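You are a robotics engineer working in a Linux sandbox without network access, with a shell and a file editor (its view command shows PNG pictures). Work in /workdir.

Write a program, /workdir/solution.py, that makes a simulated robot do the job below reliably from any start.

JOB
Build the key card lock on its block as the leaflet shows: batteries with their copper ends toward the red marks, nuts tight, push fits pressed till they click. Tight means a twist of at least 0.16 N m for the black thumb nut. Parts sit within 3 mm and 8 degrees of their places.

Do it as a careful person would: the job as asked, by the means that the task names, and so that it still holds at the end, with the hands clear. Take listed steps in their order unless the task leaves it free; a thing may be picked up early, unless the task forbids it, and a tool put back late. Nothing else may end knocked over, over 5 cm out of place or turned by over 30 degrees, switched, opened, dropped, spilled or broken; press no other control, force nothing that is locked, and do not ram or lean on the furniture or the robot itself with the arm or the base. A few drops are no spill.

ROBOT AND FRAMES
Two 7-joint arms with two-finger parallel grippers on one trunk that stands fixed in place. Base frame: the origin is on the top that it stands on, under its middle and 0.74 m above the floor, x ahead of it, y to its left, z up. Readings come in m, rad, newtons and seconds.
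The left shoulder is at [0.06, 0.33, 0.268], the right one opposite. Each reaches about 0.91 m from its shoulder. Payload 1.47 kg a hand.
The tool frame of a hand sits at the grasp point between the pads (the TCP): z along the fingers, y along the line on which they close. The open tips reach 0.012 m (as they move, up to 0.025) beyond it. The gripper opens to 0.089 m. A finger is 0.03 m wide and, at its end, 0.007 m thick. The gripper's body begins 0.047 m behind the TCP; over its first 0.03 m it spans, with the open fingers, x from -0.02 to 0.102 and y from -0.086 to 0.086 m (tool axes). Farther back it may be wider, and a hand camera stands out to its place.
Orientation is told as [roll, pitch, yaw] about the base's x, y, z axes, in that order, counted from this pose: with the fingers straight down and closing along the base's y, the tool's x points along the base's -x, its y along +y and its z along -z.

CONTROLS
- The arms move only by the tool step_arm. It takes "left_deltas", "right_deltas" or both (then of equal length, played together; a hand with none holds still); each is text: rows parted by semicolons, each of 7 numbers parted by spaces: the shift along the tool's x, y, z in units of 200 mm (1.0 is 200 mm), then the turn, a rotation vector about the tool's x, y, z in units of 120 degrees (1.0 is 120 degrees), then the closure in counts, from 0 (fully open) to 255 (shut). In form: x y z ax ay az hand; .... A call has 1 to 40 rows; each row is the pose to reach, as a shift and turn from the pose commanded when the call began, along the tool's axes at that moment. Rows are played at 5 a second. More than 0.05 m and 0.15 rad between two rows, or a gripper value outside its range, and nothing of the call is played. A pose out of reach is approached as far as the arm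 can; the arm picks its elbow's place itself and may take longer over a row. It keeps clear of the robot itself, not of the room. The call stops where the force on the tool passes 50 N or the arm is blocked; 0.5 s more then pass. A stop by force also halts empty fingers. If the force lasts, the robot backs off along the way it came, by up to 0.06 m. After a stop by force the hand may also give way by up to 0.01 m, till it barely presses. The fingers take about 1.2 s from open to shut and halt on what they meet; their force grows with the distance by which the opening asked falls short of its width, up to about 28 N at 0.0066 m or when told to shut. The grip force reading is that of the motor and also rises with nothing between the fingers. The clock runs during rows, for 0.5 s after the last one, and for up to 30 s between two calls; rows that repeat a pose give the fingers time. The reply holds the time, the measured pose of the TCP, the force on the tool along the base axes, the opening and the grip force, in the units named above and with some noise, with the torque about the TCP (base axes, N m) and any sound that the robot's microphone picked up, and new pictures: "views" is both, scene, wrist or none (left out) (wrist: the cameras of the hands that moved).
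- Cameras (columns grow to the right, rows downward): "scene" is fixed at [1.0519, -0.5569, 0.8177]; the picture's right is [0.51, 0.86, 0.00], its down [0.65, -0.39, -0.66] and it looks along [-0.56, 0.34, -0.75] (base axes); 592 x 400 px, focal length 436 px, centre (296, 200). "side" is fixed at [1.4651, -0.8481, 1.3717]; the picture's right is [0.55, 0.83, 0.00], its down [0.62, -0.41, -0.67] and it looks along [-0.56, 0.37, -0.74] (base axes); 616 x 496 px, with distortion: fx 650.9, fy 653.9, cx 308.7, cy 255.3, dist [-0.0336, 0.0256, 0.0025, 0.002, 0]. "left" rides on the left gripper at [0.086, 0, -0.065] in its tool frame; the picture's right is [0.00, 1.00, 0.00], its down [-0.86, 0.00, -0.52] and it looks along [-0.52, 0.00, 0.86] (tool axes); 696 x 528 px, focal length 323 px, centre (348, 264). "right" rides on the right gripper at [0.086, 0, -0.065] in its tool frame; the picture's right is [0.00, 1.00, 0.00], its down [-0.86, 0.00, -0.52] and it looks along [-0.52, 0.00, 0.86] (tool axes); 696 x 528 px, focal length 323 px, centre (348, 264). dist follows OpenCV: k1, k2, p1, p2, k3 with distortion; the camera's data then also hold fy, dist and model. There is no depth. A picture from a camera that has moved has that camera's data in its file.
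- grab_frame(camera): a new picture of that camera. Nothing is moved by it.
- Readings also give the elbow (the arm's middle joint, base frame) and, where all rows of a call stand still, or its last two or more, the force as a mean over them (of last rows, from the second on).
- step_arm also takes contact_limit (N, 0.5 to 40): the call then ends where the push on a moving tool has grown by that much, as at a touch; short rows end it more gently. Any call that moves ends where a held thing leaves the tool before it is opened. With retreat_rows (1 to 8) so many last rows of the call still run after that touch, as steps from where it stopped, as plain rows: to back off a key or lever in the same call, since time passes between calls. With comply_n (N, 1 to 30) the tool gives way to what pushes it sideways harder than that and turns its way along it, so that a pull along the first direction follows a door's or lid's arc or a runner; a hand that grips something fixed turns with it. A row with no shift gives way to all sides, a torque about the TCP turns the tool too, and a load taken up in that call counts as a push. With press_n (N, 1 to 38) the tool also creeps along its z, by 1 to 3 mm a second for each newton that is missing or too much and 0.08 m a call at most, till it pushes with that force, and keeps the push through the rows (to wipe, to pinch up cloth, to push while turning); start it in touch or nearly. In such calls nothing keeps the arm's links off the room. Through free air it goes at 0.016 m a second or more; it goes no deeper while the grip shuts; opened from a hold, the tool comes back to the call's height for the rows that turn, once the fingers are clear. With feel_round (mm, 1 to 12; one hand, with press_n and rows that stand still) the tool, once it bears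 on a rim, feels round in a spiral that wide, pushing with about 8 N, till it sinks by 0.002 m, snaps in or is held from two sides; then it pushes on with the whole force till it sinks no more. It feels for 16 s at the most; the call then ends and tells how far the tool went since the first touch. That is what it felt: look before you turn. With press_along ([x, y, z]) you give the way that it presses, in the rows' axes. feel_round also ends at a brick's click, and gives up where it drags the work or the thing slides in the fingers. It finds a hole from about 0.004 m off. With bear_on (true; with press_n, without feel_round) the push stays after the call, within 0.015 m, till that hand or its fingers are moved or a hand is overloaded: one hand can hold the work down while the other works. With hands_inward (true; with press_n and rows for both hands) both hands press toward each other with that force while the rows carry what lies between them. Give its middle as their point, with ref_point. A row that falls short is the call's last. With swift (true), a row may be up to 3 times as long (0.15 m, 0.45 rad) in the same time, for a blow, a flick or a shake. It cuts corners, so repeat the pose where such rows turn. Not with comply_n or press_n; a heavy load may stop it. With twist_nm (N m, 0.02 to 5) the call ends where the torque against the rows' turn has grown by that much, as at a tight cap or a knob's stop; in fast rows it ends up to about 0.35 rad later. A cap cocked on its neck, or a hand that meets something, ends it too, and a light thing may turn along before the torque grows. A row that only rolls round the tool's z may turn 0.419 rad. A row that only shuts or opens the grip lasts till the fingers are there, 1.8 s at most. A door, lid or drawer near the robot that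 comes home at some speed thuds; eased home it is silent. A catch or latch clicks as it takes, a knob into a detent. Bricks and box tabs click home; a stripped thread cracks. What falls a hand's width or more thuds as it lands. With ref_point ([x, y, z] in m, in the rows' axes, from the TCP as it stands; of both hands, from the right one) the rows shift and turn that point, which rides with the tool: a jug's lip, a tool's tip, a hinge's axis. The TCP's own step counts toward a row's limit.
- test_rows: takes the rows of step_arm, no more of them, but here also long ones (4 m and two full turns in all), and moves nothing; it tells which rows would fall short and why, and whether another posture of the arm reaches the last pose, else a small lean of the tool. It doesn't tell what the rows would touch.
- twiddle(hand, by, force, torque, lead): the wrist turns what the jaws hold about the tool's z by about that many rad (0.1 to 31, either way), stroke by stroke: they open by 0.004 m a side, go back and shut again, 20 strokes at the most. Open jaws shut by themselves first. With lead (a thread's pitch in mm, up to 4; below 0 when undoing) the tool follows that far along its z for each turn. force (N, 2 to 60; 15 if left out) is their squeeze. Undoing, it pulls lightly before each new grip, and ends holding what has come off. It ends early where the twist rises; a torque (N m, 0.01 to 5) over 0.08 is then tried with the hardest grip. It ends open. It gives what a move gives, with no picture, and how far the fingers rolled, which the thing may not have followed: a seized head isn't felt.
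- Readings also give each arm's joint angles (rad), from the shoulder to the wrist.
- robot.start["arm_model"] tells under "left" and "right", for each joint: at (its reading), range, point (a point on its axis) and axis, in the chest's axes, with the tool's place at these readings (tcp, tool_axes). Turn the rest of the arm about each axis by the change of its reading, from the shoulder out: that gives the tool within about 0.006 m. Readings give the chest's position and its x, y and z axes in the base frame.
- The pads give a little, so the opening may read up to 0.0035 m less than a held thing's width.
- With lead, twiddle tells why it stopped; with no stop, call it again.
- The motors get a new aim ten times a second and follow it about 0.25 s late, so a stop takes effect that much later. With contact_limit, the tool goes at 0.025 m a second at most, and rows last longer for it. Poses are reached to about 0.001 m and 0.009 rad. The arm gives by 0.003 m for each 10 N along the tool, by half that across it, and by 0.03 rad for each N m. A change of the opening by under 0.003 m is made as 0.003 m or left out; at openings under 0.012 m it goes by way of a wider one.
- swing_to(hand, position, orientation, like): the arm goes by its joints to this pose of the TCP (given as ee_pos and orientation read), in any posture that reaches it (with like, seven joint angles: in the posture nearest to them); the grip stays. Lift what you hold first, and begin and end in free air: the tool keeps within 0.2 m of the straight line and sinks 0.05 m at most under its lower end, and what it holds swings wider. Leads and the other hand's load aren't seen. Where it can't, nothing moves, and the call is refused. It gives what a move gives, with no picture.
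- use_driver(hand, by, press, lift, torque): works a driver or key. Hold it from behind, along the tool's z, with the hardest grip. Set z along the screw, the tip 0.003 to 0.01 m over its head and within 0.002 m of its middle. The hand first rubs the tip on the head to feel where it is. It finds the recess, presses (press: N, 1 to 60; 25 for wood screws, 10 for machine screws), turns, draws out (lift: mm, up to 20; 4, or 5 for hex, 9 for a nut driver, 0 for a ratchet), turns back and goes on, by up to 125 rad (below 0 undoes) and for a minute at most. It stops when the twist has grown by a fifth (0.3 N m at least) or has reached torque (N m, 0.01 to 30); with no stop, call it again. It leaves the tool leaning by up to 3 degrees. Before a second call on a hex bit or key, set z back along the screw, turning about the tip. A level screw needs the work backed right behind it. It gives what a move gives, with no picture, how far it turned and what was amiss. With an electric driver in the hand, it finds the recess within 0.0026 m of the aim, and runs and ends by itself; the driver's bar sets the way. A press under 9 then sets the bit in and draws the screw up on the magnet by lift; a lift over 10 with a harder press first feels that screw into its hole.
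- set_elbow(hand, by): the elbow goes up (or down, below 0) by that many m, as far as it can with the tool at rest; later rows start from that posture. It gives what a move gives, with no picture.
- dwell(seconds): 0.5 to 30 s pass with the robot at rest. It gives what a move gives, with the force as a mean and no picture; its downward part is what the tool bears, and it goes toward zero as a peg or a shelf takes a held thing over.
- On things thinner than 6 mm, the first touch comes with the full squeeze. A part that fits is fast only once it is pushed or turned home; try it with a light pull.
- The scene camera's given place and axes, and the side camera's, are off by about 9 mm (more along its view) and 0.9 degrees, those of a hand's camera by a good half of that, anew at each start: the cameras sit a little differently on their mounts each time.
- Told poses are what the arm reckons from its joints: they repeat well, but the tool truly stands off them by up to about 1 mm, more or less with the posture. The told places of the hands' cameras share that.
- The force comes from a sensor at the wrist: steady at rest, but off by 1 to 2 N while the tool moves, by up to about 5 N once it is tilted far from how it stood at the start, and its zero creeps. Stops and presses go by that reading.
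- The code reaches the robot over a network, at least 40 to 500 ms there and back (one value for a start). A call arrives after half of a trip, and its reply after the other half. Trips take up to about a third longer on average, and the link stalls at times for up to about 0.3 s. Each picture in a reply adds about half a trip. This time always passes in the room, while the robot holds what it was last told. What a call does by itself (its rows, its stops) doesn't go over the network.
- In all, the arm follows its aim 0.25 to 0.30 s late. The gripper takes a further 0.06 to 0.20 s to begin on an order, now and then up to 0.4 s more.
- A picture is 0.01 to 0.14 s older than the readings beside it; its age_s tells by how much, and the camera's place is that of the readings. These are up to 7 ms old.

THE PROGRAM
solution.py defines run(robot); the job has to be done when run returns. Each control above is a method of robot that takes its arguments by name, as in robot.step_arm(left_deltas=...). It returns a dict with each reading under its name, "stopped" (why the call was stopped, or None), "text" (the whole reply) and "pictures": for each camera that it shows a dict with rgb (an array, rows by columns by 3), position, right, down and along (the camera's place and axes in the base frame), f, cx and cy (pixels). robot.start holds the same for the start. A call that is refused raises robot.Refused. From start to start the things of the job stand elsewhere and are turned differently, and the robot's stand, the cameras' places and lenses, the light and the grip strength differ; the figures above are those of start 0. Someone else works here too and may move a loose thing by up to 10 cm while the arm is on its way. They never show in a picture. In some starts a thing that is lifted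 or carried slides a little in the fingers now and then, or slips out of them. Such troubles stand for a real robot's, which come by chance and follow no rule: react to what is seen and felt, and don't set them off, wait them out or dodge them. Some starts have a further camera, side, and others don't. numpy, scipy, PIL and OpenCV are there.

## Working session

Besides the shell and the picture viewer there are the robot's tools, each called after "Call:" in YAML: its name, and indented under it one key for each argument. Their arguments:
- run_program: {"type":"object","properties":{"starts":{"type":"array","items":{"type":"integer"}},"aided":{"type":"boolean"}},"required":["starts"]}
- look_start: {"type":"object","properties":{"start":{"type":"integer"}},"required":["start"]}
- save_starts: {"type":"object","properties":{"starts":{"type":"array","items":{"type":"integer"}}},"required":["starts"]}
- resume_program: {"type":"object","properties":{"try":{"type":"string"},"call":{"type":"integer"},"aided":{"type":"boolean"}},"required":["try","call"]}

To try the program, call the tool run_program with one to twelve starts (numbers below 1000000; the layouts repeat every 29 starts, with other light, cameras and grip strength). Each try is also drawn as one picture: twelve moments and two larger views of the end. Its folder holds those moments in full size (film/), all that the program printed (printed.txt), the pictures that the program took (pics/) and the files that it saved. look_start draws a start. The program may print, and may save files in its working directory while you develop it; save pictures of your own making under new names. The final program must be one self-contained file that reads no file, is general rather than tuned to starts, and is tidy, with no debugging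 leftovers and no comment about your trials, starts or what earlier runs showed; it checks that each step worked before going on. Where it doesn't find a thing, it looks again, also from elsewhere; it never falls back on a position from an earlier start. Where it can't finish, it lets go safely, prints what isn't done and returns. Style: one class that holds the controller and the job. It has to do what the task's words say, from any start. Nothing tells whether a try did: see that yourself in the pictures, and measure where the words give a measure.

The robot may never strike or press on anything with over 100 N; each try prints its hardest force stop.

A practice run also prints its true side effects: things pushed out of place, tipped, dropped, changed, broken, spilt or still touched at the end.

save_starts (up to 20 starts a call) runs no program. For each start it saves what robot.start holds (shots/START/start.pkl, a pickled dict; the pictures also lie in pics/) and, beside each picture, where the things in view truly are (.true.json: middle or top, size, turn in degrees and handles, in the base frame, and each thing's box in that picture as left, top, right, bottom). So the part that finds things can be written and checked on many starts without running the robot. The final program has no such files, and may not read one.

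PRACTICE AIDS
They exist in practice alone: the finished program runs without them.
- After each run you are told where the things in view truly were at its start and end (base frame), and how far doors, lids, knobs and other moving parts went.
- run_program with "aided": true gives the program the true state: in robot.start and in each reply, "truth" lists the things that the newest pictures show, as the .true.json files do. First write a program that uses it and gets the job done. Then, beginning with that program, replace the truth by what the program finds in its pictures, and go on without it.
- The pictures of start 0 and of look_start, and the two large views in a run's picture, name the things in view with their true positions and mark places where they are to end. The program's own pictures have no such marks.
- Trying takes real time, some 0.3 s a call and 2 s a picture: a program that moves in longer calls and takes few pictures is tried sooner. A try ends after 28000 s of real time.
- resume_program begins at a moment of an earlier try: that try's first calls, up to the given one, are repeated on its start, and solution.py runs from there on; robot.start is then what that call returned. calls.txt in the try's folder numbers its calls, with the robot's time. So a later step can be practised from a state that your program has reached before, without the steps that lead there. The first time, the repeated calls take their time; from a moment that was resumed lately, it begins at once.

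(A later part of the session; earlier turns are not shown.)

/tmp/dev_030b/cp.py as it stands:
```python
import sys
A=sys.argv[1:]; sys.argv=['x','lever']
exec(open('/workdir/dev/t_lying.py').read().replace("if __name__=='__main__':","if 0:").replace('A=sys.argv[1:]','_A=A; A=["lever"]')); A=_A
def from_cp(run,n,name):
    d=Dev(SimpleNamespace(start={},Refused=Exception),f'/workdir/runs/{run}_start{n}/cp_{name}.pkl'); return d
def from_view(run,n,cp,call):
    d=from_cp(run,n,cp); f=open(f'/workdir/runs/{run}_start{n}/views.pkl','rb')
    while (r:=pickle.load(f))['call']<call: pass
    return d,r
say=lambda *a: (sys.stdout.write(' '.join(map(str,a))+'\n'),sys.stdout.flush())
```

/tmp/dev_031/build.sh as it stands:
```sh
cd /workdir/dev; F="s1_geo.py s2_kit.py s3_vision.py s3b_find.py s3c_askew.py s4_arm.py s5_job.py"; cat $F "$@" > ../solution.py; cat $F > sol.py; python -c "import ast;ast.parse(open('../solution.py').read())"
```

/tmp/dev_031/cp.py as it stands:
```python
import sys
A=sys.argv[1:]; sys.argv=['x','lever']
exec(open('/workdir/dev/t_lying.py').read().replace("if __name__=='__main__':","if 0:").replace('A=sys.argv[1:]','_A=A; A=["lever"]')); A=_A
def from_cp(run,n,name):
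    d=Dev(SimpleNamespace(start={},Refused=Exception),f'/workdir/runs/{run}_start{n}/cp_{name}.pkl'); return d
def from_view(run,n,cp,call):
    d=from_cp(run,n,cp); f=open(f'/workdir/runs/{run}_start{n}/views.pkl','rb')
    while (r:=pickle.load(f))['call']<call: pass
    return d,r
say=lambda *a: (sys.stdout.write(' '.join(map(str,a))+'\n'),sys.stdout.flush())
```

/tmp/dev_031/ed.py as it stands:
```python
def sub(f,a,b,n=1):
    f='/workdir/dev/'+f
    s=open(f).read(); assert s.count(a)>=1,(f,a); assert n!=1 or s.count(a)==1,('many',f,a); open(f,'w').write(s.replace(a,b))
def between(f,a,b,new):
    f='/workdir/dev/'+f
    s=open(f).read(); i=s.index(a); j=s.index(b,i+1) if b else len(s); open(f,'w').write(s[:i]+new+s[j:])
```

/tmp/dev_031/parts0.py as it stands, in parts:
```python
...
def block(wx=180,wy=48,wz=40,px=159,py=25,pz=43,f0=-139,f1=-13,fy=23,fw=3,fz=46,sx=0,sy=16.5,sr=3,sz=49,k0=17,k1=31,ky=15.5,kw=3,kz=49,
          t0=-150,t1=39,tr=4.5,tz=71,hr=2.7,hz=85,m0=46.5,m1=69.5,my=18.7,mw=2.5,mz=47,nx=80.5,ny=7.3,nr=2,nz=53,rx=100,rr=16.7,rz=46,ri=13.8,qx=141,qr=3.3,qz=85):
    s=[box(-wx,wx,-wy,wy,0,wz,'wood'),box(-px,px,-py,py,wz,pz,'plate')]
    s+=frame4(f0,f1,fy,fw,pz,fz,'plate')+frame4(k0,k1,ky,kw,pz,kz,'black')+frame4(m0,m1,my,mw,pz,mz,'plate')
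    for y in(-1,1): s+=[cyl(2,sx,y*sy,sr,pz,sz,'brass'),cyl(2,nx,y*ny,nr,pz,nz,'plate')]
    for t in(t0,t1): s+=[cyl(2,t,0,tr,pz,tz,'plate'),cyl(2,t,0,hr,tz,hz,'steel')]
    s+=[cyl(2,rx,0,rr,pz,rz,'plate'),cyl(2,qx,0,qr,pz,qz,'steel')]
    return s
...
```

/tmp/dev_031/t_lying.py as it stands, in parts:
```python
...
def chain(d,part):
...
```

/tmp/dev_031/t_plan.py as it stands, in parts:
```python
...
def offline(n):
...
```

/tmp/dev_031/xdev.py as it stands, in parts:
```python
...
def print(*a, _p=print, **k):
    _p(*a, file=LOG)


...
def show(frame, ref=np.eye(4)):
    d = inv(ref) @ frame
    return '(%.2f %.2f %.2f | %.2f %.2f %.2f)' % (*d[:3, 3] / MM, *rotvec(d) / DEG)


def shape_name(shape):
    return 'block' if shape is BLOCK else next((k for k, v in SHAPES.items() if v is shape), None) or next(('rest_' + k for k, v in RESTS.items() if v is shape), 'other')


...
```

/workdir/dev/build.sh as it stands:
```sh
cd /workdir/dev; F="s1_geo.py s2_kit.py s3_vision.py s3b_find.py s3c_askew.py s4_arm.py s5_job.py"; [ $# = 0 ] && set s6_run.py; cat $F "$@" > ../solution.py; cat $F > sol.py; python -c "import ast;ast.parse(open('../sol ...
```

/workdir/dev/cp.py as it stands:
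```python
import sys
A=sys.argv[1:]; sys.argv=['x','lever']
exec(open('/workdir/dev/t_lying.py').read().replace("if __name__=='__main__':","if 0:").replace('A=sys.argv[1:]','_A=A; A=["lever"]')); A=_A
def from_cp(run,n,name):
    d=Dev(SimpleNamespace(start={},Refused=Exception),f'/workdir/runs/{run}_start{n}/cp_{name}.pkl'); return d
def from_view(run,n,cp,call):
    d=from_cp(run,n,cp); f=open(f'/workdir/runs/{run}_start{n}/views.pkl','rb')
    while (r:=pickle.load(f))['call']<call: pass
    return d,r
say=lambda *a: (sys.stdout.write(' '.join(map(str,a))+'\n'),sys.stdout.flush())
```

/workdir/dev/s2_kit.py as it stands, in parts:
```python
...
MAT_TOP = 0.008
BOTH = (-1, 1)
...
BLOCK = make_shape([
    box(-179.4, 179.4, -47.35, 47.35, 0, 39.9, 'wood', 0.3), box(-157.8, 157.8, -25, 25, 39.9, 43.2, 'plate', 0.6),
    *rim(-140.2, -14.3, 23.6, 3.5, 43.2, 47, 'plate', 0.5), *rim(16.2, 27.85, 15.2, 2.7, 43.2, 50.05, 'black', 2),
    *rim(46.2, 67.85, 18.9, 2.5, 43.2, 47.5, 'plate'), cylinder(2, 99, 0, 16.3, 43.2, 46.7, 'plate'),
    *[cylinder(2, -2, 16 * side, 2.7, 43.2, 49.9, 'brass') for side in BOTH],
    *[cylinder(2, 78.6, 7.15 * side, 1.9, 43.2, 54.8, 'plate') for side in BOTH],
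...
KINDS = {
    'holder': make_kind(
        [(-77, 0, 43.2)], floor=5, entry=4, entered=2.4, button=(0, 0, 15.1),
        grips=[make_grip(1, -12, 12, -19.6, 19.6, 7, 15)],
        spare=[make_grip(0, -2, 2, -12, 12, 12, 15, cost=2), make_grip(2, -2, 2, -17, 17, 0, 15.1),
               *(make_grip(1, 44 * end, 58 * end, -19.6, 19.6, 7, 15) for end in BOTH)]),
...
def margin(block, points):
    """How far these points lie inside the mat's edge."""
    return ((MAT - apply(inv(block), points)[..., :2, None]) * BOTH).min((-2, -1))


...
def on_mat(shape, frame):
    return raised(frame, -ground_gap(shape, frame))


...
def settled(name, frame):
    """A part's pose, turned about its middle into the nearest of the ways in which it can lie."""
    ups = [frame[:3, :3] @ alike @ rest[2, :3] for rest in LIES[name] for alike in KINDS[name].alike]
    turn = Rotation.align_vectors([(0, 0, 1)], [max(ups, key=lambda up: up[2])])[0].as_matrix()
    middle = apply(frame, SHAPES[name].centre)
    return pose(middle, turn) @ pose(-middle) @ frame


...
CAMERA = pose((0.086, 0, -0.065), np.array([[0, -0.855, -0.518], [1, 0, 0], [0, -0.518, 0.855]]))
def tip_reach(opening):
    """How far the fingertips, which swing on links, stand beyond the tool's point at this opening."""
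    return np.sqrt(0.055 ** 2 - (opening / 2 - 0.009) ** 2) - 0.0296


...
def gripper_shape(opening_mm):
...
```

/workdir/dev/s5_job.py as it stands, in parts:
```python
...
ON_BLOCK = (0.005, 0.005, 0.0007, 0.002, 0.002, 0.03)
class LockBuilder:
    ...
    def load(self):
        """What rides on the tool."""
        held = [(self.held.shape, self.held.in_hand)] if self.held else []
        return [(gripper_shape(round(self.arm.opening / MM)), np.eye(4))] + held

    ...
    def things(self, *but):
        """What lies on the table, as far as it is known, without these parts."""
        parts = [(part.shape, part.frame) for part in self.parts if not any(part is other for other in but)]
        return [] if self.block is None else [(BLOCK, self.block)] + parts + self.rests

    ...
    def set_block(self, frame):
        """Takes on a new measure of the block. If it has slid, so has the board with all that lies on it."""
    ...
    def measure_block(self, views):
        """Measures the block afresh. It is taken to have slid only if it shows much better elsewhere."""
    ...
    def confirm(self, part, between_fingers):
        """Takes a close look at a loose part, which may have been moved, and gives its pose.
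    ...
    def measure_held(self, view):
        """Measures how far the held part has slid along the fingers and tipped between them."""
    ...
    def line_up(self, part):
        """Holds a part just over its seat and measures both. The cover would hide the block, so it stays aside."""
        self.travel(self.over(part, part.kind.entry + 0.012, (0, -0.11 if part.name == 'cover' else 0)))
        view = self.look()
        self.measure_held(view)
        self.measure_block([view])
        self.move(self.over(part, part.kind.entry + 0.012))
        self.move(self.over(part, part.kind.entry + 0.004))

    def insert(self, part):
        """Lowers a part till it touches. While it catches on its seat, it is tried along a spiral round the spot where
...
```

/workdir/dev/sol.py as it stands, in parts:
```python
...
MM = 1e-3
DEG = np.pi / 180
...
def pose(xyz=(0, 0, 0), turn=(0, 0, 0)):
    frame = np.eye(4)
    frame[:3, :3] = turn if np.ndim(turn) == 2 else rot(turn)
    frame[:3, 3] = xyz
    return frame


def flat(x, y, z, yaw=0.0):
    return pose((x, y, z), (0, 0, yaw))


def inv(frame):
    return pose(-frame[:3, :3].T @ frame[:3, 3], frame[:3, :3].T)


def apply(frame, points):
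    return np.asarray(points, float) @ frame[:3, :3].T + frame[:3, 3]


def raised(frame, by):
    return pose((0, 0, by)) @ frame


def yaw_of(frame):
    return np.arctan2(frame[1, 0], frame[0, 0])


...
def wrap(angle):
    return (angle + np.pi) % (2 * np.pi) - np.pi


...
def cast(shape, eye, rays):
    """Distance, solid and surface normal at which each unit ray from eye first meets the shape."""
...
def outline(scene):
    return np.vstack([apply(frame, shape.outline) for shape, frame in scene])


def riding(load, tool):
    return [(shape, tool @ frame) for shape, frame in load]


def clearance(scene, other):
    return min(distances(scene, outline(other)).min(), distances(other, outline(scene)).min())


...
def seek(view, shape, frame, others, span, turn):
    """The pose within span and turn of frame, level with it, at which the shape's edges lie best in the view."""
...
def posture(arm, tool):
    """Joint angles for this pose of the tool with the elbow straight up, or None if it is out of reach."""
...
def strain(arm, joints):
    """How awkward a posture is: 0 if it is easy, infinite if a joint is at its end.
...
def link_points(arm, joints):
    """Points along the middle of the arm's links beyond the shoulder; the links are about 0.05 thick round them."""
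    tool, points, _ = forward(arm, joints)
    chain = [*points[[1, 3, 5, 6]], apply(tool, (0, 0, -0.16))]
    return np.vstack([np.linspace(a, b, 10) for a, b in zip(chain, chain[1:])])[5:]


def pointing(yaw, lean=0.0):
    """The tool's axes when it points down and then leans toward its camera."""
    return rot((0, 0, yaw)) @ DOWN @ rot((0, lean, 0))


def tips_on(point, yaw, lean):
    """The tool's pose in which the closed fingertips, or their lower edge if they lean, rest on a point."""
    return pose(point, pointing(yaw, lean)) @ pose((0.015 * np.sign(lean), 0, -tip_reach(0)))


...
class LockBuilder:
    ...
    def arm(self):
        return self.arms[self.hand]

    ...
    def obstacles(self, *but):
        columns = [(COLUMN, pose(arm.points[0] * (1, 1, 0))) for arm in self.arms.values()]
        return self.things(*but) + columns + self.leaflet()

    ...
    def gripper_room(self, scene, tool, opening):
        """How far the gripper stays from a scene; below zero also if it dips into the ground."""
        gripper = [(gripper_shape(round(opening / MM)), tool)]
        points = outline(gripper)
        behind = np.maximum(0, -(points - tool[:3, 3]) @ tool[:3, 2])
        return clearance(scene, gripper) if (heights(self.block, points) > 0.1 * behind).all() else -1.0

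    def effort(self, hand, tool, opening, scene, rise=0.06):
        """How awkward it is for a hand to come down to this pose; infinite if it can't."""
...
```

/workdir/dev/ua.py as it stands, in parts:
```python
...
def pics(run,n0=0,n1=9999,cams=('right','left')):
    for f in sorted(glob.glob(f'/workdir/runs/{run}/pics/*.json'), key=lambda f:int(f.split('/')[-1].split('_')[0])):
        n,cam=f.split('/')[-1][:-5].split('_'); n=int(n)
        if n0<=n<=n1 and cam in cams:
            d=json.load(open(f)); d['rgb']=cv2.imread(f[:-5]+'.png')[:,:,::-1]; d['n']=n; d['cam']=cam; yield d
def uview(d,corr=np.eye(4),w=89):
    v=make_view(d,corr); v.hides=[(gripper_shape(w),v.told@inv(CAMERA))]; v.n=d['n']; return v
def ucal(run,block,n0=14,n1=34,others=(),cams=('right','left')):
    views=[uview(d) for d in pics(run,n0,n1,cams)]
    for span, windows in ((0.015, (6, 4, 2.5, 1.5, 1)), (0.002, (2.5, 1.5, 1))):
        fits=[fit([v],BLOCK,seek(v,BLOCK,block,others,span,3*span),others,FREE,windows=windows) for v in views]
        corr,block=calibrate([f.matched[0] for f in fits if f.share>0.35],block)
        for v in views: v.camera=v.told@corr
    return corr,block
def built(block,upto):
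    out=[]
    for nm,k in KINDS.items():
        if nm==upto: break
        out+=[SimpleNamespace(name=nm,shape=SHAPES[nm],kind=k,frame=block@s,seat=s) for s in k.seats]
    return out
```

```bash
cd /workdir/dev && cat > /tmp/b1.py <<'EOF'
exec(open('/workdir/dev/ua.py').read())
C=pickle.load(open('/workdir/dev/ucal.pkl','rb'))
def fit(*a,**k):
    r=plain_fit(*a,**k); O.append('%.2f'%r.share); return r
for run,ns in (('032_start223',(593,645,708,773,822,871,912,957)),('032_start207',(546,595,639,698,752,811,865))):
    for n in ns:
        for p in pics(run,n,n):
            d=LockBuilder.__new__(LockBuilder); d.block=C[run]['block']; d.parts=built(d.block,'turn')[:-1]; d.rests=[]; d.held=None; O=[]
            t=time.process_time(); d.measure_block([uview(p,C[run][p['cam']],22 if n==822 else 89)]); print(run,n,show(d.block),O,'%.1f s'%(time.process_time()-t))
EOF
python3 /tmp/b1.py; cat > /tmp/e1.py <<'EOF'
import sys; sys.path.insert(0,'/workdir/dev')
from ed import *
between('s5_job.py', "    def measure_block(", "    def confirm(", '''    def measure_block(self, views):
        """Measures the block afresh. It is taken to have slid only if it shows much better elsewhere."""
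        level = flat(*self.block[:2, 3], MAT_TOP, yaw_of(self.block))
        seated = [part for part in self.parts if part.seat is not None]

        def others(block):
            return self.things(*seated)[1:] + riding([(part.shape, part.frame) for part in seated], block @ inv(level))

        best = fit(views, BLOCK, level, others(level), ON_BLOCK)
        for spans, enough in (([0.012], 0.65), ([0.1, 0.012], 0.55)):
            if views and best.share < enough:
                start = level
                for span in spans:
                    start = seek(views[0], BLOCK, start, others(start), span, 3 * span)
                found = fit(views, BLOCK, start, others(start), ON_BLOCK, windows=(6, 4, 2.5, 1.5, 1))
                best = found if found.share > max(0.6, best.share + 0.15) else best
        if best.share > 0.5:
            self.set_block(best.frame)

''')
EOF
python3 /tmp/e1.py; sh build.sh; python3 /tmp/b1.py; cd ..; grep -h "measure_block" runs/025_*/dev.txt runs/03[01]_*/dev.txt | awk '{for(i=1;i<=NF;i++) if($i=="share") print $(i+1)}' | sort -n | awk '{a[NR]=$1} END{print NR; for(i=1;i<=60;i++) printf "%s ",a[i]; print ""; print a[int(NR/10)], a[int(NR/2)]}'
```

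```text
032_start223 593 (486.37 -203.87 8.00 | 0.00 0.00 95.74) ['0.03', '0.05', '0.16'] 0.4 s
032_start223 645 (486.37 -203.87 8.00 | 0.00 0.00 95.74) ['0.03', '0.07', '0.17'] 0.4 s
032_start223 708 (486.37 -203.87 8.00 | 0.00 0.00 95.74) ['0.03', '0.04', '0.13'] 0.4 s
032_start223 773 (486.37 -203.87 8.00 | 0.00 0.00 95.74) ['0.03', '0.02', '0.11'] 0.4 s
032_start223 822 (486.37 -203.87 8.00 | 0.00 0.00 95.74) ['0.02', '0.06', '0.16'] 0.4 s
032_start223 871 (486.37 -203.87 8.00 | 0.00 0.00 95.74) ['0.03', '0.08', '0.17'] 0.4 s
032_start223 912 (486.37 -203.87 8.00 | 0.00 0.00 95.74) ['0.01', '0.05', '0.26'] 0.4 s
032_start223 957 (486.37 -203.87 8.00 | 0.00 0.00 95.74) ['0.04', '0.08', '0.15'] 0.4 s
032_start207 546 (559.79 -105.62 8.36 | -0.01 -0.03 6.62) ['0.90'] 0.1 s
032_start207 595 (560.03 -104.79 7.94 | 0.01 -0.03 6.61) ['0.92'] 0.1 s
032_start207 639 (559.35 -104.64 8.00 | 0.00 0.00 6.64) ['0.07', '0.05', '0.13'] 0.4 s
032_start207 698 (559.35 -104.64 8.00 | 0.00 0.00 6.64) ['0.08', '0.08', '0.13'] 0.4 s
032_start207 752 (559.35 -104.64 8.00 | 0.00 0.00 6.64) ['0.04', '0.16', '0.11'] 0.4 s
032_start207 811 (559.35 -104.64 8.00 | 0.00 0.00 6.64) ['0.08', '0.08', '0.22'] 0.4 s
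032_start207 865 (559.35 -104.64 8.00 | 0.00 0.00 6.64) ['0.07', '0.14', '0.13'] 0.4 s
032_start223 593 (486.37 -203.87 8.00 | 0.00 0.00 95.74) ['0.03', '0.02', '0.60'] 0.5 s
032_start223 645 (454.03 -257.79 8.26 | 0.01 -0.00 104.68) ['0.03', '0.09', '0.92'] 0.5 s
032_start223 708 (453.37 -256.61 8.03 | -0.02 0.01 104.68) ['0.03', '0.07', '0.73'] 0.5 s
032_start223 773 (441.37 -208.78 8.22 | 0.00 0.01 104.69) ['0.03', '0.03', '0.63'] 0.5 s
032_start223 822 (453.40 -258.36 7.96 | 0.01 0.01 104.72) ['0.02', '0.04', '0.87'] 0.6 s
032_start223 871 (454.98 -257.56 8.23 | -0.03 0.00 104.78) ['0.03', '0.10', '0.90'] 0.5 s
032_start223 912 (460.41 -255.14 8.08 | -0.03 -0.03 106.89) ['0.01', '0.12', '0.74'] 0.4 s
032_start223 957 (454.72 -257.45 7.87 | 0.02 -0.00 104.80) ['0.04', '0.12', '0.88'] 0.5 s
032_start207 546 (559.79 -105.62 8.36 | -0.01 -0.03 6.62) ['0.90'] 0.1 s
032_start207 595 (560.03 -104.79 7.94 | 0.01 -0.03 6.61) ['0.92'] 0.1 s
032_start207 639 (591.80 -68.42 8.57 | 0.01 0.01 8.07) ['0.07', '0.09', '0.68'] 0.5 s
032_start207 698 (559.35 -104.64 8.00 | 0.00 0.00 6.64) ['0.08', '0.04', '0.58'] 0.5 s
032_start207 752 (539.33 -74.82 8.18 | 0.02 -0.05 8.17) ['0.04', '0.12', '0.88'] 0.5 s
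032_start207 811 (539.38 -75.81 8.46 | 0.00 0.01 8.08) ['0.08', '0.11', '0.96'] 0.5 s
032_start207 865 (539.48 -74.63 7.78 | 0.01 -0.04 8.14) ['0.07', '0.14', '0.90'] 0.5 s
751
0.54 0.55 0.60 0.60 0.60 0.60 0.61 0.61 0.61 0.61 0.61 0.64 0.64 0.64 0.64 0.65 0.66 0.66 0.66 0.66 0.67 0.67 0.68 0.68 0.68 0.69 0.69 0.69 0.69 0.69 0.70 0.70 0.70 0.70 0.70 0.70 0.70 0.70 0.71 0.71 0.71 0.71 0.71 0.71 0.72 0.72 0.72 0.72 0.72 0.73 0.73 0.73 0.73 0.73 0.73 0.74 0.74 0.74 0.74 0.74 
0.75 0.86
```

```bash
cd /workdir/dev && cat > /tmp/e1.py <<'EOF'
import sys; sys.path.insert(0,'/workdir/dev')
from ed import *
between('s5_job.py', "    def measure_block(", "    def confirm(", '''    def measure_block(self, views):
        """Measures the block afresh, and tells whether it shows. It has slid only if it shows much better elsewhere."""
        level = flat(*self.block[:2, 3], MAT_TOP, yaw_of(self.block))
        seated = [part for part in self.parts if part.seat is not None]
        loose, load = self.things(*seated)[1:], [(part.shape, inv(level) @ part.frame) for part in seated]
        best = fit(views, BLOCK, level, loose + riding(load, level), ON_BLOCK)
        guides = [(BLOCK, np.eye(4))] + [thing for thing in load if thing[0].radius > 0.05]
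        for spans, (shape, place), view in product(([0.012], [0.1, 0.012]), guides, views) if best.share < 0.6 else []:
            start = level
            for span in spans:
                others = loose + riding([(BLOCK, np.eye(4)), *load], start)
                start = seek(view, shape, start @ place, others, span, 3 * span) @ inv(place)
            found = fit(views, BLOCK, start, loose + riding(load, start), ON_BLOCK, windows=(6, 4, 2.5, 1.5, 1))
            best = found if found.share > max(0.6, best.share + 0.1) else best
        if best.share > 0.5:
            self.set_block(best.frame)
        return best.share > 0.3

''')
sub('s5_job.py', """        self.measure_held(view)
        self.measure_block([view])
""", """        self.measure_held(view)
        if not self.measure_block([view]):
            raise RuntimeError('the block is not where it was')
""")
EOF
python3 /tmp/e1.py; sh build.sh; python3 /tmp/b1.py; cat t_block.py
```

```text
032_start223 593 (454.13 -257.08 8.04 | -0.03 0.01 104.70) ['0.03', '0.02', '0.03', '0.07', '0.60', '0.03', '0.83'] 1.3 s
032_start223 645 (454.03 -257.79 8.26 | 0.01 -0.00 104.68) ['0.03', '0.09', '0.03', '0.04', '0.92', '0.03', '0.93'] 1.5 s
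032_start223 708 (453.38 -256.62 8.07 | -0.01 0.01 104.68) ['0.03', '0.07', '0.03', '0.06', '0.73', '0.03', '0.84'] 1.3 s
032_start223 773 (454.03 -257.19 8.08 | -0.02 0.00 104.72) ['0.03', '0.03', '0.02', '0.07', '0.63', '0.02', '0.86'] 1.3 s
032_start223 822 (453.40 -258.36 7.96 | 0.01 0.01 104.72) ['0.02', '0.04', '0.02', '0.01', '0.87', '0.02', '0.88'] 2.3 s
032_start223 871 (454.98 -257.56 8.23 | -0.03 0.00 104.78) ['0.03', '0.10', '0.03', '0.07', '0.90', '0.03', '0.91'] 1.4 s
032_start223 912 (460.41 -255.14 8.08 | -0.03 -0.03 106.89) ['0.01', '0.12', '0.01', '0.05', '0.74', '0.01', '0.07'] 1.3 s
032_start223 957 (454.72 -257.45 7.87 | 0.02 -0.00 104.80) ['0.04', '0.12', '0.05', '0.15', '0.88', '0.05', '0.89'] 1.6 s
032_start207 546 (559.79 -105.62 8.36 | -0.01 -0.03 6.62) ['0.90'] 0.1 s
032_start207 595 (560.03 -104.79 7.94 | 0.01 -0.03 6.61) ['0.92'] 0.1 s
032_start207 639 (539.39 -75.86 8.49 | 0.01 -0.01 8.10) ['0.07', '0.09', '0.08', '0.09', '0.68', '0.08', '0.94'] 1.5 s
032_start207 698 (539.54 -75.68 8.48 | 0.01 0.01 8.10) ['0.08', '0.04', '0.07', '0.09', '0.58', '0.07', '0.94'] 1.5 s
032_start207 752 (539.33 -74.82 8.18 | 0.02 -0.05 8.17) ['0.04', '0.12', '0.04', '0.17', '0.88', '0.04', '0.87'] 1.5 s
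032_start207 811 (539.38 -75.81 8.46 | 0.00 0.01 8.08) ['0.08', '0.11', '0.07', '0.08', '0.96', '0.07', '0.79'] 1.3 s
032_start207 865 (539.48 -74.63 7.78 | 0.01 -0.04 8.14) ['0.07', '0.14', '0.07', '0.10', '0.90', '0.07', '0.89'] 1.7 s
exec(open('/workdir/dev/data.py').read())
import multiprocessing as mp
old_trace=trace
def make_trace(k,p):
  def trace(view, pixels, scene):
    eye, rays = view.camera[:3, 3], rays_of(view, pixels)
    depth, paint = np.full(len(rays), np.inf), np.zeros(len(rays), int)
    up, owner, sheen = np.ones(len(rays)), np.full(len(rays), -1), np.zeros(len(rays))
    for index, (shape, frame) in enumerate(scene):
        to = apply(frame, shape.centre) - eye
        near = np.flatnonzero(to @ to - np.maximum(rays @ to, 0) ** 2 <= shape.radius ** 2)
        if len(near):
            distance, which, normal = cast(shape, apply(inv(frame), eye), rays[near] @ frame[:3, :3])
            hit = distance < depth[near]
            near, normal = near[hit], normal[hit] @ frame[:3, :3].T
            depth[near], paint[near], owner[near] = distance[hit], shape.paint[which[hit]], index
            up[near] = np.clip(normal[:, 2], 0, 1)
            sheen[near] = k * (1 + (normal * rays[near]).sum(1)) ** p * (shape.axis[which[hit]] < 0)
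    colour = FACING_UP[paint] * up[:, None] + FACING_SIDE[paint] * (1 - up[:, None])
    return depth, paint, colour + (FACING_UP[0] - colour) * sheen[:, None]*(paint==1)[:,None], owner
  return trace
def job(a):
    global trace
    run,n=a; R=records(f'/workdir/runs/{run}_start{n}','views'); out=[]
    for r in R:
        if r['who'] not in ('line_up','measure_seated'): continue
        v=vw(run,n,r); ps=load_parts(r); sc=scene_of(r,ps); b=r['block']; level=flat(*b[:2,3],MAT_TOP,yaw_of(b))
        cov=any(p.name=='cover' and p.seat is not None for p in ps)
        if not cov and r['call']%3: continue
        row=[]
        for trace in VAR:
            fs=[fit([v],BLOCK,level@pose(np.array(d)*MM),sc[1:],ON_BLOCK) for d in ((0,0,0),(1.2,1.2,0),(-1.2,-1.2,0))]
            P=np.array([apply(f.frame,apply(inv(b),r['tool'][:3,3]))[:2] for f in fs])
            row.append((np.mean([f.share for f in fs]),np.ptp(P,axis=0).max()/MM,*apply(fs[0].frame,(0,0,0))[:2]/MM))
        out.append((run,n,r['call'],cov,row))
    return out
VAR=[old_trace,make_trace(0.7,3),make_trace(1,5),make_trace(0.9,2)]
jobs=[tuple(d.split('/')[-1].split('_start')) for d in sorted(glob.glob('/workdir/runs/023_*'))]
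res=mp.Pool(2).map(job,jobs); pickle.dump(res,open('/tmp/tb.pkl','wb'))
for cov in (False,True):
    A=np.concatenate([(lambda a:a-np.median(a,axis=0)*(0,0,1,1))(np.array([o[4] for o in out]))[[o[3]==cov for o in out]] for out in res])
    for k in range(len(VAR)): print(cov,k,len(A),'share %.3f min %.2f <.6: %d | spread>0.5: %d | dev rms %.2f'%(A[:,k,0].mean(),A[:,k,0].min(),(A[:,k,0]<.6).sum(),(A[:,k,1]>.5).sum(),np.sqrt(np.mean(np.minimum(A[:,k,2:]**2,4)))))
for out in res:
    for o in out:
        if min(x[0] for x in o[4])<0.55: print(o[:3],np.array(o[4])[:,:2].T.ravel())
```

```bash
cd /workdir
python3 - <<'EOF'
exec(open('/workdir/dev/ua.py').read())
print([(d['n'],round(d['position'][2]*100)) for d in pics('032_start200',380,520)])
EOF
python3 dev/pc.py 032_start200 0.965 -0.298 0.019 395 470 110; python3 dev/mv.py 020 021 022 023 025 031 2>/dev/null | grep -v "\[\]" | cut -c1-330
```

```text
[(387, 21), (391, 16), (395, 12), (401, 22), (412, 24), (416, 14), (422, 31), (426, 30), (431, 31), (435, 31), (439, 31), (443, 31), (447, 31), (451, 24), (455, 24), (459, 24), (466, 31), (470, 31), (474, 31), (478, 31), (482, 31), (486, 30), (490, 24), (494, 24), (498, 24), (505, 31), (509, 31), (513, 31), (517, 31)]
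020_start20 71 ['spindle@175 t=364.8 by [385.  75.   0.] yaw 42 tilt 0 room -7 (no rests 59)']
020_start8 38 ['spindle@141 t=308.3 by [544. -86.  -0.] yaw -6 tilt 0 room -7 (no rests 59)']
021_start1 139 ['lever@50 t=115.4 by [ 325. -143.   -0.] yaw -90 tilt 0 room 52 (no rests 52)', 'battery@79 t=162.2 by [30. -3. -0.] yaw -0 tilt 21 room -1 (no rests 9)', 'spindle@136 t=252.0 by [544. -86.   0.] yaw 4 tilt 0 room -8 (no rests 57)']
021_start2 119 ['lever@50 t=120.0 by [ 259. -143.   -0.] yaw -90 tilt 0 room 50 (no rests 50)', 'holder@54 t=124.8 by [-39. -46.   0.] yaw 2 tilt 0 room 80 (no rests 80)', 'spindle@109 t=210.6 by [545. -87.  -0.] yaw 0 tilt 0 room -7 (no rests 58)', 'reader@431 t=686.8 by [-75. -59.  45.] yaw 91 tilt 10 room -20 (no rests -20)']
021_start20 92 ['motor@222 t=396.2 by [22. 20.  0.] yaw -4 tilt 0 room 18 (no rests 18)']
021_start22 122 ['holder@56 t=111.9 by [ 57. -39.   4.] yaw -0 tilt 4 room 10 (no rests 10)']
021_start24 105 ['nut@396 t=883.5 by [-84. -10.   0.] yaw 34 tilt 0 room 80 (no rests 80)', 'spindle@441 t=959.2 by [-19.  -2.  -0.] yaw -56 tilt 0 room -8 (no rests 60)']
021_start4 113 ['battery@130 t=215.5 by [89. -1. -0.] yaw 1 tilt 30 room -1 (no rests 39)']
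021_start5 120 ['spindle@267 t=444.9 by [-153.   62.   -0.] yaw -48 tilt 0 room -7 (no rests 57)']
021_start6 222 ['turn@48 t=67.9 by [-312.  173.    1.] yaw -14 tilt 0 room 80 (no rests 80)', 'motor@445 t=605.7 by [-74. 150.   0.] yaw 167 tilt 0 room 80 (no rests 80)', 'cover@470 t=644.9 by [53. 26. -0.] yaw 1 tilt 0 room 7 (no rests 7)', 'battery@470 t=644.9 by [-204. -110.   40.] yaw -144 tilt 165 room -14 (no rests -14)',
021_start7 204 ['spindle@953 t=1652.0 by [ 310. -181.   -0.] yaw -87 tilt 0 room -7 (no rests 58)', 'lever@1117 t=2040.4 by [ -3. -44. -71.] yaw -162 tilt 90 room -3 (no rests -3)']
021_start9 252 ['battery@161 t=263.3 by [-281.   -9.  -55.] yaw -1 tilt 1 room -3 (no rests -1)', 'reader@161 t=263.3 by [-65.   6.  -4.] yaw 3 tilt 13 room 28 (no rests 36)', 'motor@161 t=263.3 by [-4. 10.  0.] yaw -4 tilt 0 room 30 (no rests 30)', 'nut@161 t=263.3 by [-5.  7.  0.] yaw 61 tilt 0 room 37 (no rests 37)', 'spindle
022_start31 36 ['cover@24 t=39.5 by [-43.  32.  -0.] yaw 0 tilt 0 room 9 (no rests 9)']
022_start36 16 ['cover@24 t=36.8 by [61. -7. -0.] yaw 0 tilt 0 room 11 (no rests 13)']
023_start70 82 ['cover@196 t=388.7 by [-59.  24.  -0.] yaw 0 tilt 0 room 1 (no rests 18)']
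025_start106 80 ['battery@79 t=153.8 by [31.  0. -0.] yaw -1 tilt 2 room 2 (no rests 10)']
025_start110 79 ['nut@325 t=696.0 by [28. 57.  0.] yaw 4 tilt 0 room 46 (no rests 46)']
031_start151 95 ['battery@77 t=148.6 by [30. -4. -0.] yaw -0 tilt 20 room -1 (no rests 10)']
031_start169 93 ['cover@329 t=528.5 by [47. 22. -0.] yaw 0 tilt 0 room 19 (no rests 19)']
031_start174 156 ['reader@444 t=866.1 by [-0. -6. -6.] yaw 7 tilt 180 room 8 (no rests 8)']
031_start177 130 ['battery@434 t=784.6 by [62. 57.  0.] yaw 98 tilt 102 room -1 (no rests -1)']
031_start179 90 ['lever@50 t=109.1 by [400. -29.  -0.] yaw 90 tilt 0 room 52 (no rests 52)']
```

View /tmp/m.png

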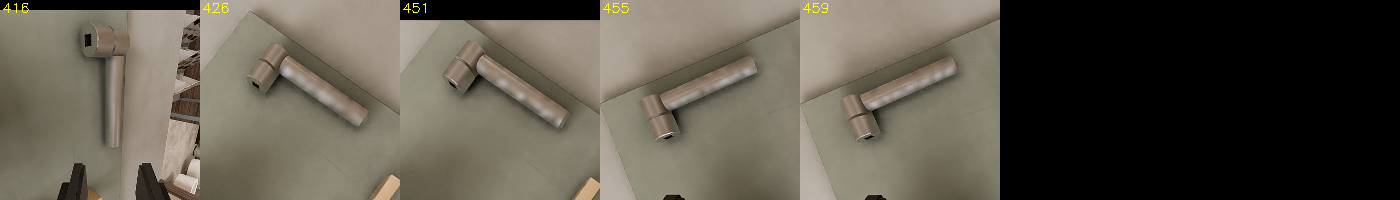

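```bash
cd /workdir && cat dev/t_plan.py; cat > /tmp/r1.py <<'EOF'
exec(open('/workdir/dev/cp.py').read())
d=offline(0); arm=d.arms['right']; say(arm.limits.T)
for lean in (30,45,52.5,60,67.5,75,82.5):
  for yaw,sg in ((0,1),(180,-1),(0,-1),(180,1)):
    R=pointing(yaw*DEG,sg*lean*DEG)
    if R[0,2]<0: continue
    last=None
    for r in np.arange(0.8,0.95,0.002):
        tool=pose((0.06+r,-0.33,MAT_TOP+0.003+0.015*np.sin(lean*DEG)),R)@pose((0,0,-tip_reach(0.024)))
        j=posture(arm,tool)
        if j is not None: last=(r,j,tool)
    if last:
        r,j,tool=last; say(lean,yaw,'tip centre %.3f'%r,j,'strain %.1f'%strain(arm,j),'lowest link %.3f'%link_points(arm,j)[:,2].min(),'room %.3f'%d.gripper_room([(BLOCK,d.block)],tool,0.04),'cam z %.2f'%apply(tool,CAMERA[:3,3])[2])
EOF
python3 /tmp/r1.py
```

```text
import sys,os,json,glob,pickle,time
sys.path.insert(0,'/workdir/dev'); os.chdir('/tmp')
exec(open('/workdir/dev/sol.py').read()+open('/workdir/dev/xdev.py').read())
LOG=sys.stdout
def offline(n):
    st=pickle.load(open(f'/workdir/shots/{n}/start.pkl','rb'))
    T=json.load(open(f'/workdir/shots/0/pics/000_scene.true.json'))['things']
    B0=true_frame(T[0],BLOCK)
    b=[t for f in glob.glob(f'/workdir/shots/{n}/pics/000_*.true.json') for t in json.load(open(f))['things'] if t['name']=='lock test block'][0]
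    st['truth']=T
    d=Dev(SimpleNamespace(start=st,Refused=Exception)); d.from_truth()
    M=true_frame(b,BLOCK)@inv(B0); d.block=M@d.block
    for p in d.parts: p.frame=M@p.frame
    d.rests=[(a,M@f) for a,f in d.rests]
    d.hand=min(HANDS, key=lambda h: np.linalg.norm(d.block[:3, 3] - d.arms[h].points[0])); d.arm.correction=np.eye(4)
    return d
if __name__=='__main__':
  for n in map(int,sys.argv[1:]):
    d=offline(n); print('== start',n)
    for name,kind in KINDS.items():
        for seat in kind.seats:
            part,p=d.choose(name,seat)
            if p: d.hand=p.hand; d.arm.correction=np.eye(4)
            part.frame=d.block@seat; part.seat=seat
[[-3.05 -2.02 -3.05 -0.05 -3.05 -1.66 -3.05]
 [ 3.05  2.06  3.05  3.16  3.05  3.11  3.05]]
30 0 tip centre 0.848 [-0.    1.42  0.    0.5   0.    0.7  -3.14] strain 6.4 lowest link 0.170 room 0.080 cam z 0.05
30 180 tip centre 0.848 [-0.    1.42  0.    0.51  0.    0.7  -0.  ] strain 3.6 lowest link 0.170 room 0.080 cam z 0.14
45 0 tip centre 0.886 [-0.    1.53  0.    0.45  0.    0.37 -3.14] strain 10.8 lowest link 0.145 room 0.080 cam z 0.02
45 180 tip centre 0.886 [-0.    1.53  0.    0.46  0.    0.37 -0.  ] strain 7.2 lowest link 0.145 room 0.080 cam z 0.15
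52.5 0 tip centre 0.894 [-0.    1.53  0.    0.55  0.    0.14 -3.14] strain 5.0 lowest link 0.128 room -1.000 cam z 0.01
52.5 180 tip centre 0.894 [-0.    1.53  0.    0.56  0.    0.14 -0.  ] strain 2.4 lowest link 0.128 room 0.080 cam z 0.15
60 0 tip centre 0.898 [-0.    1.6   0.    0.51  0.   -0.02 -3.14] strain 6.1 lowest link 0.094 room -1.000 cam z -0.01
60 180 tip centre 0.898 [-0.    1.6   0.    0.51  0.   -0.02 -0.  ] strain 3.6 lowest link 0.094 room 0.080 cam z 0.14
67.5 0 tip centre 0.894 [-0.    1.67  0.    0.5   0.   -0.21 -3.14] strain 6.4 lowest link 0.059 room -1.000 cam z -0.02
67.5 180 tip centre 0.894 [-0.    1.67  0.    0.5  -0.   -0.21  0.  ] strain 4.0 lowest link 0.059 room 0.080 cam z 0.14
75 0 tip centre 0.882 [-0.    1.71  0.    0.53  0.   -0.41 -3.14] strain 5.4 lowest link 0.023 room -1.000 cam z -0.03
75 180 tip centre 0.882 [-0.    1.71  0.    0.53 -0.   -0.41  0.  ] strain 3.1 lowest link 0.022 room 0.080 cam z 0.13
82.5 0 tip centre 0.864 [-0.    1.81  0.    0.46  0.   -0.57 -3.14] strain 9.4 lowest link -0.014 room -1.000 cam z -0.05
82.5 180 tip centre 0.864 [-0.    1.81  0.    0.46 -0.   -0.57  0.  ] strain 7.7 lowest link -0.014 room -1.000 cam z 0.12
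```

```bash
cd /workdir && cat > dev/t_mover.py <<'EOF'
# t_mover.py names count [seed]: planner on parts as the mover leaves them
exec(open('/workdir/dev/cp.py').read())
def moved(name,n,seed):
    rng=np.random.default_rng([seed,n,len(name)]); d=offline(n)
    for nm,kind in KINDS.items():
        if nm==name: break
        for seat in kind.seats:
            p=d.loose(nm)[0]; p.frame=d.block@seat; p.seat=seat
    part=d.loose(name)[rng.integers(len(d.loose(name)))]
    while True:
        a,r=rng.uniform(0,6.28),rng.uniform(0.03,0.1); s=rng.choice(BOTH)
        f=pose((r*np.cos(a),r*np.sin(a),0))@part.frame
        if clearance(d.obstacles(part),[(part.shape,f)])<0.004 or margin(d.block,apply(f,part.shape.outline)).min()<0: continue
        if name=='lever': f=on_mat(part.shape,settled(name,f@pose((0.012*s,0,0),(0,s*np.pi/2,0))@pose((-0.012*s,0,0))))
        if name=='reader': f=on_mat(part.shape,settled(name,f))
        if clearance(d.obstacles(part),[(part.shape,f)])>0: break
    part.frame=f; return d,part
if __name__=='__main__':
  for name in A[0].split(','):
    bad=0
    for k in range(int(A[1])):
        n=[x for x in range(29) if x!=15][k%28]; d,part=moved(name,n,k//28+int(A[2]) if len(A)>2 else k//28); f=part.frame
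        near=np.linalg.norm((apply(f,part.shape.outline)-d.arm.points[0])[:,:2],axis=1).min()
        out=chain(d,part); bad+=out[-1][0]!='D'
        if out[-1][0]!='D' or len(out)>2: say(name,n,'near %.3f'%near,'up',f[2,:3].round(1),(apply(inv(d.block)@f,part.shape.centre)[:2]/MM).round(),' > '.join(out))
    say('==',name,'bad',bad,'of',A[1])
EOF
export OMP_NUM_THREADS=1 OPENBLAS_NUM_THREADS=1; (timeout 550 python3 dev/t_mover.py lever 56 > /tmp/m1.txt 2>&1 &) ; timeout 550 python3 dev/t_mover.py follower,spindle,turn,nut,motor,reader,holder,battery,cover 28; sleep 5; cat /tmp/m1.txt
```

```text
follower 2 near 0.665 up [0. 0. 1.] [173. -64.] NONE
follower 18 near 0.857 up [0. 0. 1.] [327.   6.] NONE
follower 26 near 0.853 up [0. 0. 1.] [327. -70.] NONE
== follower bad 3 of 28
== spindle bad 0 of 28
== turn bad 0 of 28
== nut bad 0 of 28
== motor bad 0 of 28
== reader bad 0 of 28
== holder bad 0 of 28
== battery bad 0 of 28
cover 6 near 0.343 up [0. 0. 1.] [ 40. -83.] NONE
cover 20 near 0.492 up [0. 0. 1.] [ 56. -85.] NONE
cover 25 near 0.380 up [0. 0. 1.] [ 54. -86.] NONE
== cover bad 3 of 28
lever 0 near 0.925 up [-1.  0. -0.] [393. -99.] NONE
lever 1 near 0.722 up [ 1.  0. -0.] [242. -23.] h r5 g2 15/15 t90 > h r8 g2 38/52 t180 > h r8 g2 30/60 t90 > D r8 g0 39/90
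lever 4 near 0.730 up [ 1.  0. -0.] [228. -98.] h r1 g0 15/15 t90 > h r8 g2 38/52 t180 > h r7 g2 60/30 t90 > D r8 g0 39/90
lever 8 near 0.887 up [-1.  0. -0.] [398. -28.] NONE
lever 11 near 0.773 up [ 1.  0. -0.] [327. -84.] h r2 g0 15/15 t90 > h r9 g2 30/60 t180 > h r8 g2 52/38 t90 > D r8 g1 15/75
lever 12 near 0.659 up [ 1.  0. -0.] [ 202. -116.] h r0 g0 1/1 t90 > h r10 g2 30/60 t180 > h r9 g2 30/60 t90 > D r8 g0 39/90
lever 17 near 0.782 up [ 1.  0. -0.] [294.  -6.] h r7 g2 38/38 t90 > h r9 g2 30/60 t180 > h r9 g2 52/38 t90 > D r8 g1 15/75
lever 18 near 0.837 up [ 1.  0. -0.] [319.   2.] NONE
lever 19 near 0.902 up [-1.  0. -0.] [ 379. -104.] NONE
lever 21 near 0.699 up [ 1.  0. -0.] [206. -31.] h r5 g2 8/8 t90 > h r8 g2 38/52 t180 > h r9 g2 30/60 t90 > D r8 g0 39/90
lever 22 near 0.144 up [-1.  0. -0.] [318.   2.] h l10 g2 45/45 t180 > h l8 g2 52/38 t90 > D l9 g0 46/90
lever 23 near 0.742 up [ 1.  0. -0.] [ 230. -103.] h r1 g0 15/15 t90 > h r8 g2 38/52 t180 > h r7 g2 60/30 t90 > D r8 g0 39/90
lever 24 near 0.727 up [ 1.  0. -0.] [229. -86.] h r0 g0 15/15 t90 > h r9 g2 30/60 t180 > h r8 g2 52/38 t90 > D r8 g1 15/75
lever 25 near 0.882 up [-1.  0. -0.] [406. -52.] NONE
lever 28 near 0.852 up [-1.  0. -0.] [375.   7.] NONE
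lever 0 near 0.927 up [-1.  0. -0.] [394. -87.] NONE
lever 3 near 0.769 up [ 1.  0. -0.] [263. -24.] h r2 g0 15/15 t90 > h r8 g2 38/52 t180 > h r7 g2 60/30 t90 > D r8 g0 39/90
lever 4 near 0.908 up [-1.  0. -0.] [395. -53.] NONE
lever 5 near 0.759 up [ 1.  0. -0.] [313. -42.] h r1 g0 15/15 t90 > h r9 g2 30/60 t180 > h r9 g2 30/60 t90 > D r8 g0 39/90
lever 6 near 0.782 up [ 1.  0. -0.] [ 337. -121.] h r5 g2 30/30 t90 > h r8 g2 30/60 t180 > h r7 g2 60/30 t90 > D r8 g0 39/90
lever 7 near 0.764 up [ 1.  0. -0.] [316. -31.] h r1 g0 15/15 t90 > h r8 g2 30/60 t180 > h r8 g2 52/38 t90 > D r8 g1 15/75
lever 11 near 0.696 up [ 1.  0. -0.] [246. -16.] h r1 g0 9/9 t90 > h r9 g2 30/60 t180 > h r8 g2 52/38 t90 > D r8 g1 15/75
lever 14 near 0.804 up [ 1.  0. -0.] [345. -24.] h r7 g2 38/38 t90 > h r9 g2 30/60 t180 > h r8 g2 52/38 t90 > D r8 g1 15/75
lever 16 near 0.786 up [ 1.  0. -0.] [326. -54.] h r6 g2 30/30 t90 > h r9 g2 30/60 t180 > h r8 g2 52/38 t90 > D r8 g1 15/75
lever 17 near 0.720 up [ 1.  0. -0.] [233. -13.] h r8 g1 31/31 t90 > h r9 g2 30/60 t180 > h r9 g2 52/38 t90 > D r8 g1 15/75
```

```bash
cd /workdir
cat > /tmp/d1.py <<'EOF'
exec(open('/workdir/dev/t_mover.py').read().replace("if __name__=='__main__':","if 0:"))
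for name,n in (('cover',6),('cover',25),('follower',2)):
    self,part=moved(name,n,0)
    scene, middle = self.obstacles(part), apply(part.frame, part.shape.centre)
    top = outline([(part.shape, part.frame)])[:, 2].max()
    say(name,n,[(shape_name(s),round(clearance([(s,f)],[(part.shape,part.frame)])/MM)) for s,f in scene if clearance([(s,f)],[(part.shape,part.frame)])<0.04])
    def room(shift):
        return min(clearance(scene, [(part.shape, pose(shift) @ part.frame)]), margin(self.block, middle + shift))
    for yaw, length in product(yaw_of(part.frame) + np.arange(0, 360, 30) * DEG, (0.012, 0.024)):
        way = np.array([np.cos(yaw), np.sin(yaw), 0])
        rooms = [room(way * length * share) for share in (0, 0.3, 0.6, 1)]
        ray = way @ part.frame[:3, :3]
        behind = 1.003 - min(1, cast(part.shape, part.shape.centre - ray, ray[None])[0][0])
        point = (middle - way * behind) * (1, 1, 0) + (0, 0, top)
        for side in BOTH if min(rooms) >= min(0, rooms[0]) and rooms[-1] > rooms[0] + 0.003 and length>0.02 else []:
            tool = tips_on(point - 0.003 * way - (0, 0, MM), yaw + np.pi * (side > 0), side * 30 * DEG)
            ends = raised(tool, 0.003), pose(way * length) @ tool
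            g=[(gripper_shape(0),ends[0])]
            say('  ',round(wrap(yaw-yaw_of(self.block))/DEG),side,(np.array(rooms)/MM).round(),[round(self.effort(self.hand, end, 0, scene),1) for end in ends],'strain %.1f'%strain(self.arm,posture(self.arm,ends[0])),[(shape_name(s),round(clearance([(s,f)],g)/MM,1)) for s,f in scene if clearance([(s,f)],g)<0.002])
EOF
python3 /tmp/d1.py
```

```text
cover 6 [('block', 7), ('holder', 36), ('reader', 37), ('motor', 39), ('rest_spindle', 33)]
   -150 -1 [ 7. 11. 14. 19.] [inf, inf] strain 0.0 [('block', np.float64(-2.1)), ('spindle', np.float64(-2.3))]
   -150 1 [ 7. 11. 14. 19.] [inf, inf] strain 0.4 [('block', np.float64(-2.1)), ('spindle', np.float64(-2.3))]
   -120 -1 [ 7. 13. 19. 28.] [inf, np.float64(0.6)] strain 0.0 [('block', np.float64(-1.7))]
   -120 1 [ 7. 13. 19. 28.] [inf, np.float64(0.1)] strain 0.1 [('block', np.float64(-1.7))]
   -90 -1 [ 7. 14. 21. 31.] [inf, 0.0] strain 0.0 [('block', np.float64(-0.9)), ('spindle', np.float64(1.6))]
   -90 1 [ 7. 14. 21. 31.] [inf, 0.0] strain 0.0 [('block', np.float64(-0.9)), ('spindle', np.float64(1.6))]
   -60 -1 [ 7. 13. 19. 21.] [inf, 0.0] strain 0.0 [('block', np.float64(-1.7))]
   -60 1 [ 7. 13. 19. 21.] [inf, 0.0] strain 0.0 [('block', np.float64(-1.7))]
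   -30 -1 [ 7. 11. 14. 12.] [inf, np.float64(0.6)] strain 0.0 [('block', np.float64(-2.1))]
   -30 1 [ 7. 11. 14. 12.] [inf, 0.0] strain 0.0 [('block', np.float64(-2.1))]
cover 25 [('block', 10), ('holder', 39), ('reader', 40), ('rest_spindle', 19)]
   -150 -1 [10. 14. 17. 22.] [inf, inf] strain inf [('block', np.float64(1.0)), ('spindle', np.float64(-3.0))]
   -150 1 [10. 14. 17. 22.] [inf, inf] strain inf [('block', np.float64(1.0)), ('spindle', np.float64(-3.0))]
   -120 -1 [10. 16. 23. 31.] [inf, 0.0] strain 0.0 [('block', np.float64(0.0)), ('spindle', np.float64(1.8))]
   -120 1 [10. 16. 23. 31.] [inf, np.float64(0.1)] strain 0.1 [('block', np.float64(0.0))]
   -90 -1 [10. 17. 19. 19.] [inf, 0.0] strain 0.0 [('spindle', np.float64(-2.3))]
   -90 1 [10. 17. 19. 19.] [inf, 0.0] strain 0.0 [('spindle', np.float64(-1.3))]
follower 2 [('block', 6), ('cover', 13)]
   -20 -1 [ 6.  9. 12. 15.] [inf, inf] strain 0.0 [('block', np.float64(-5.8)), ('reader', np.float64(-2.2)), ('motor', np.float64(-7.9))]
   -20 1 [ 6.  9. 12. 15.] [inf, inf] strain 0.0 [('block', np.float64(-4.1))]
   -50 -1 [ 6. 12. 14. 10.] [inf, inf] strain 0.0 [('block', np.float64(-4.4))]
   -50 1 [ 6. 12. 14. 10.] [inf, 0.0] strain 0.0 [('block', np.float64(-4.4))]
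```

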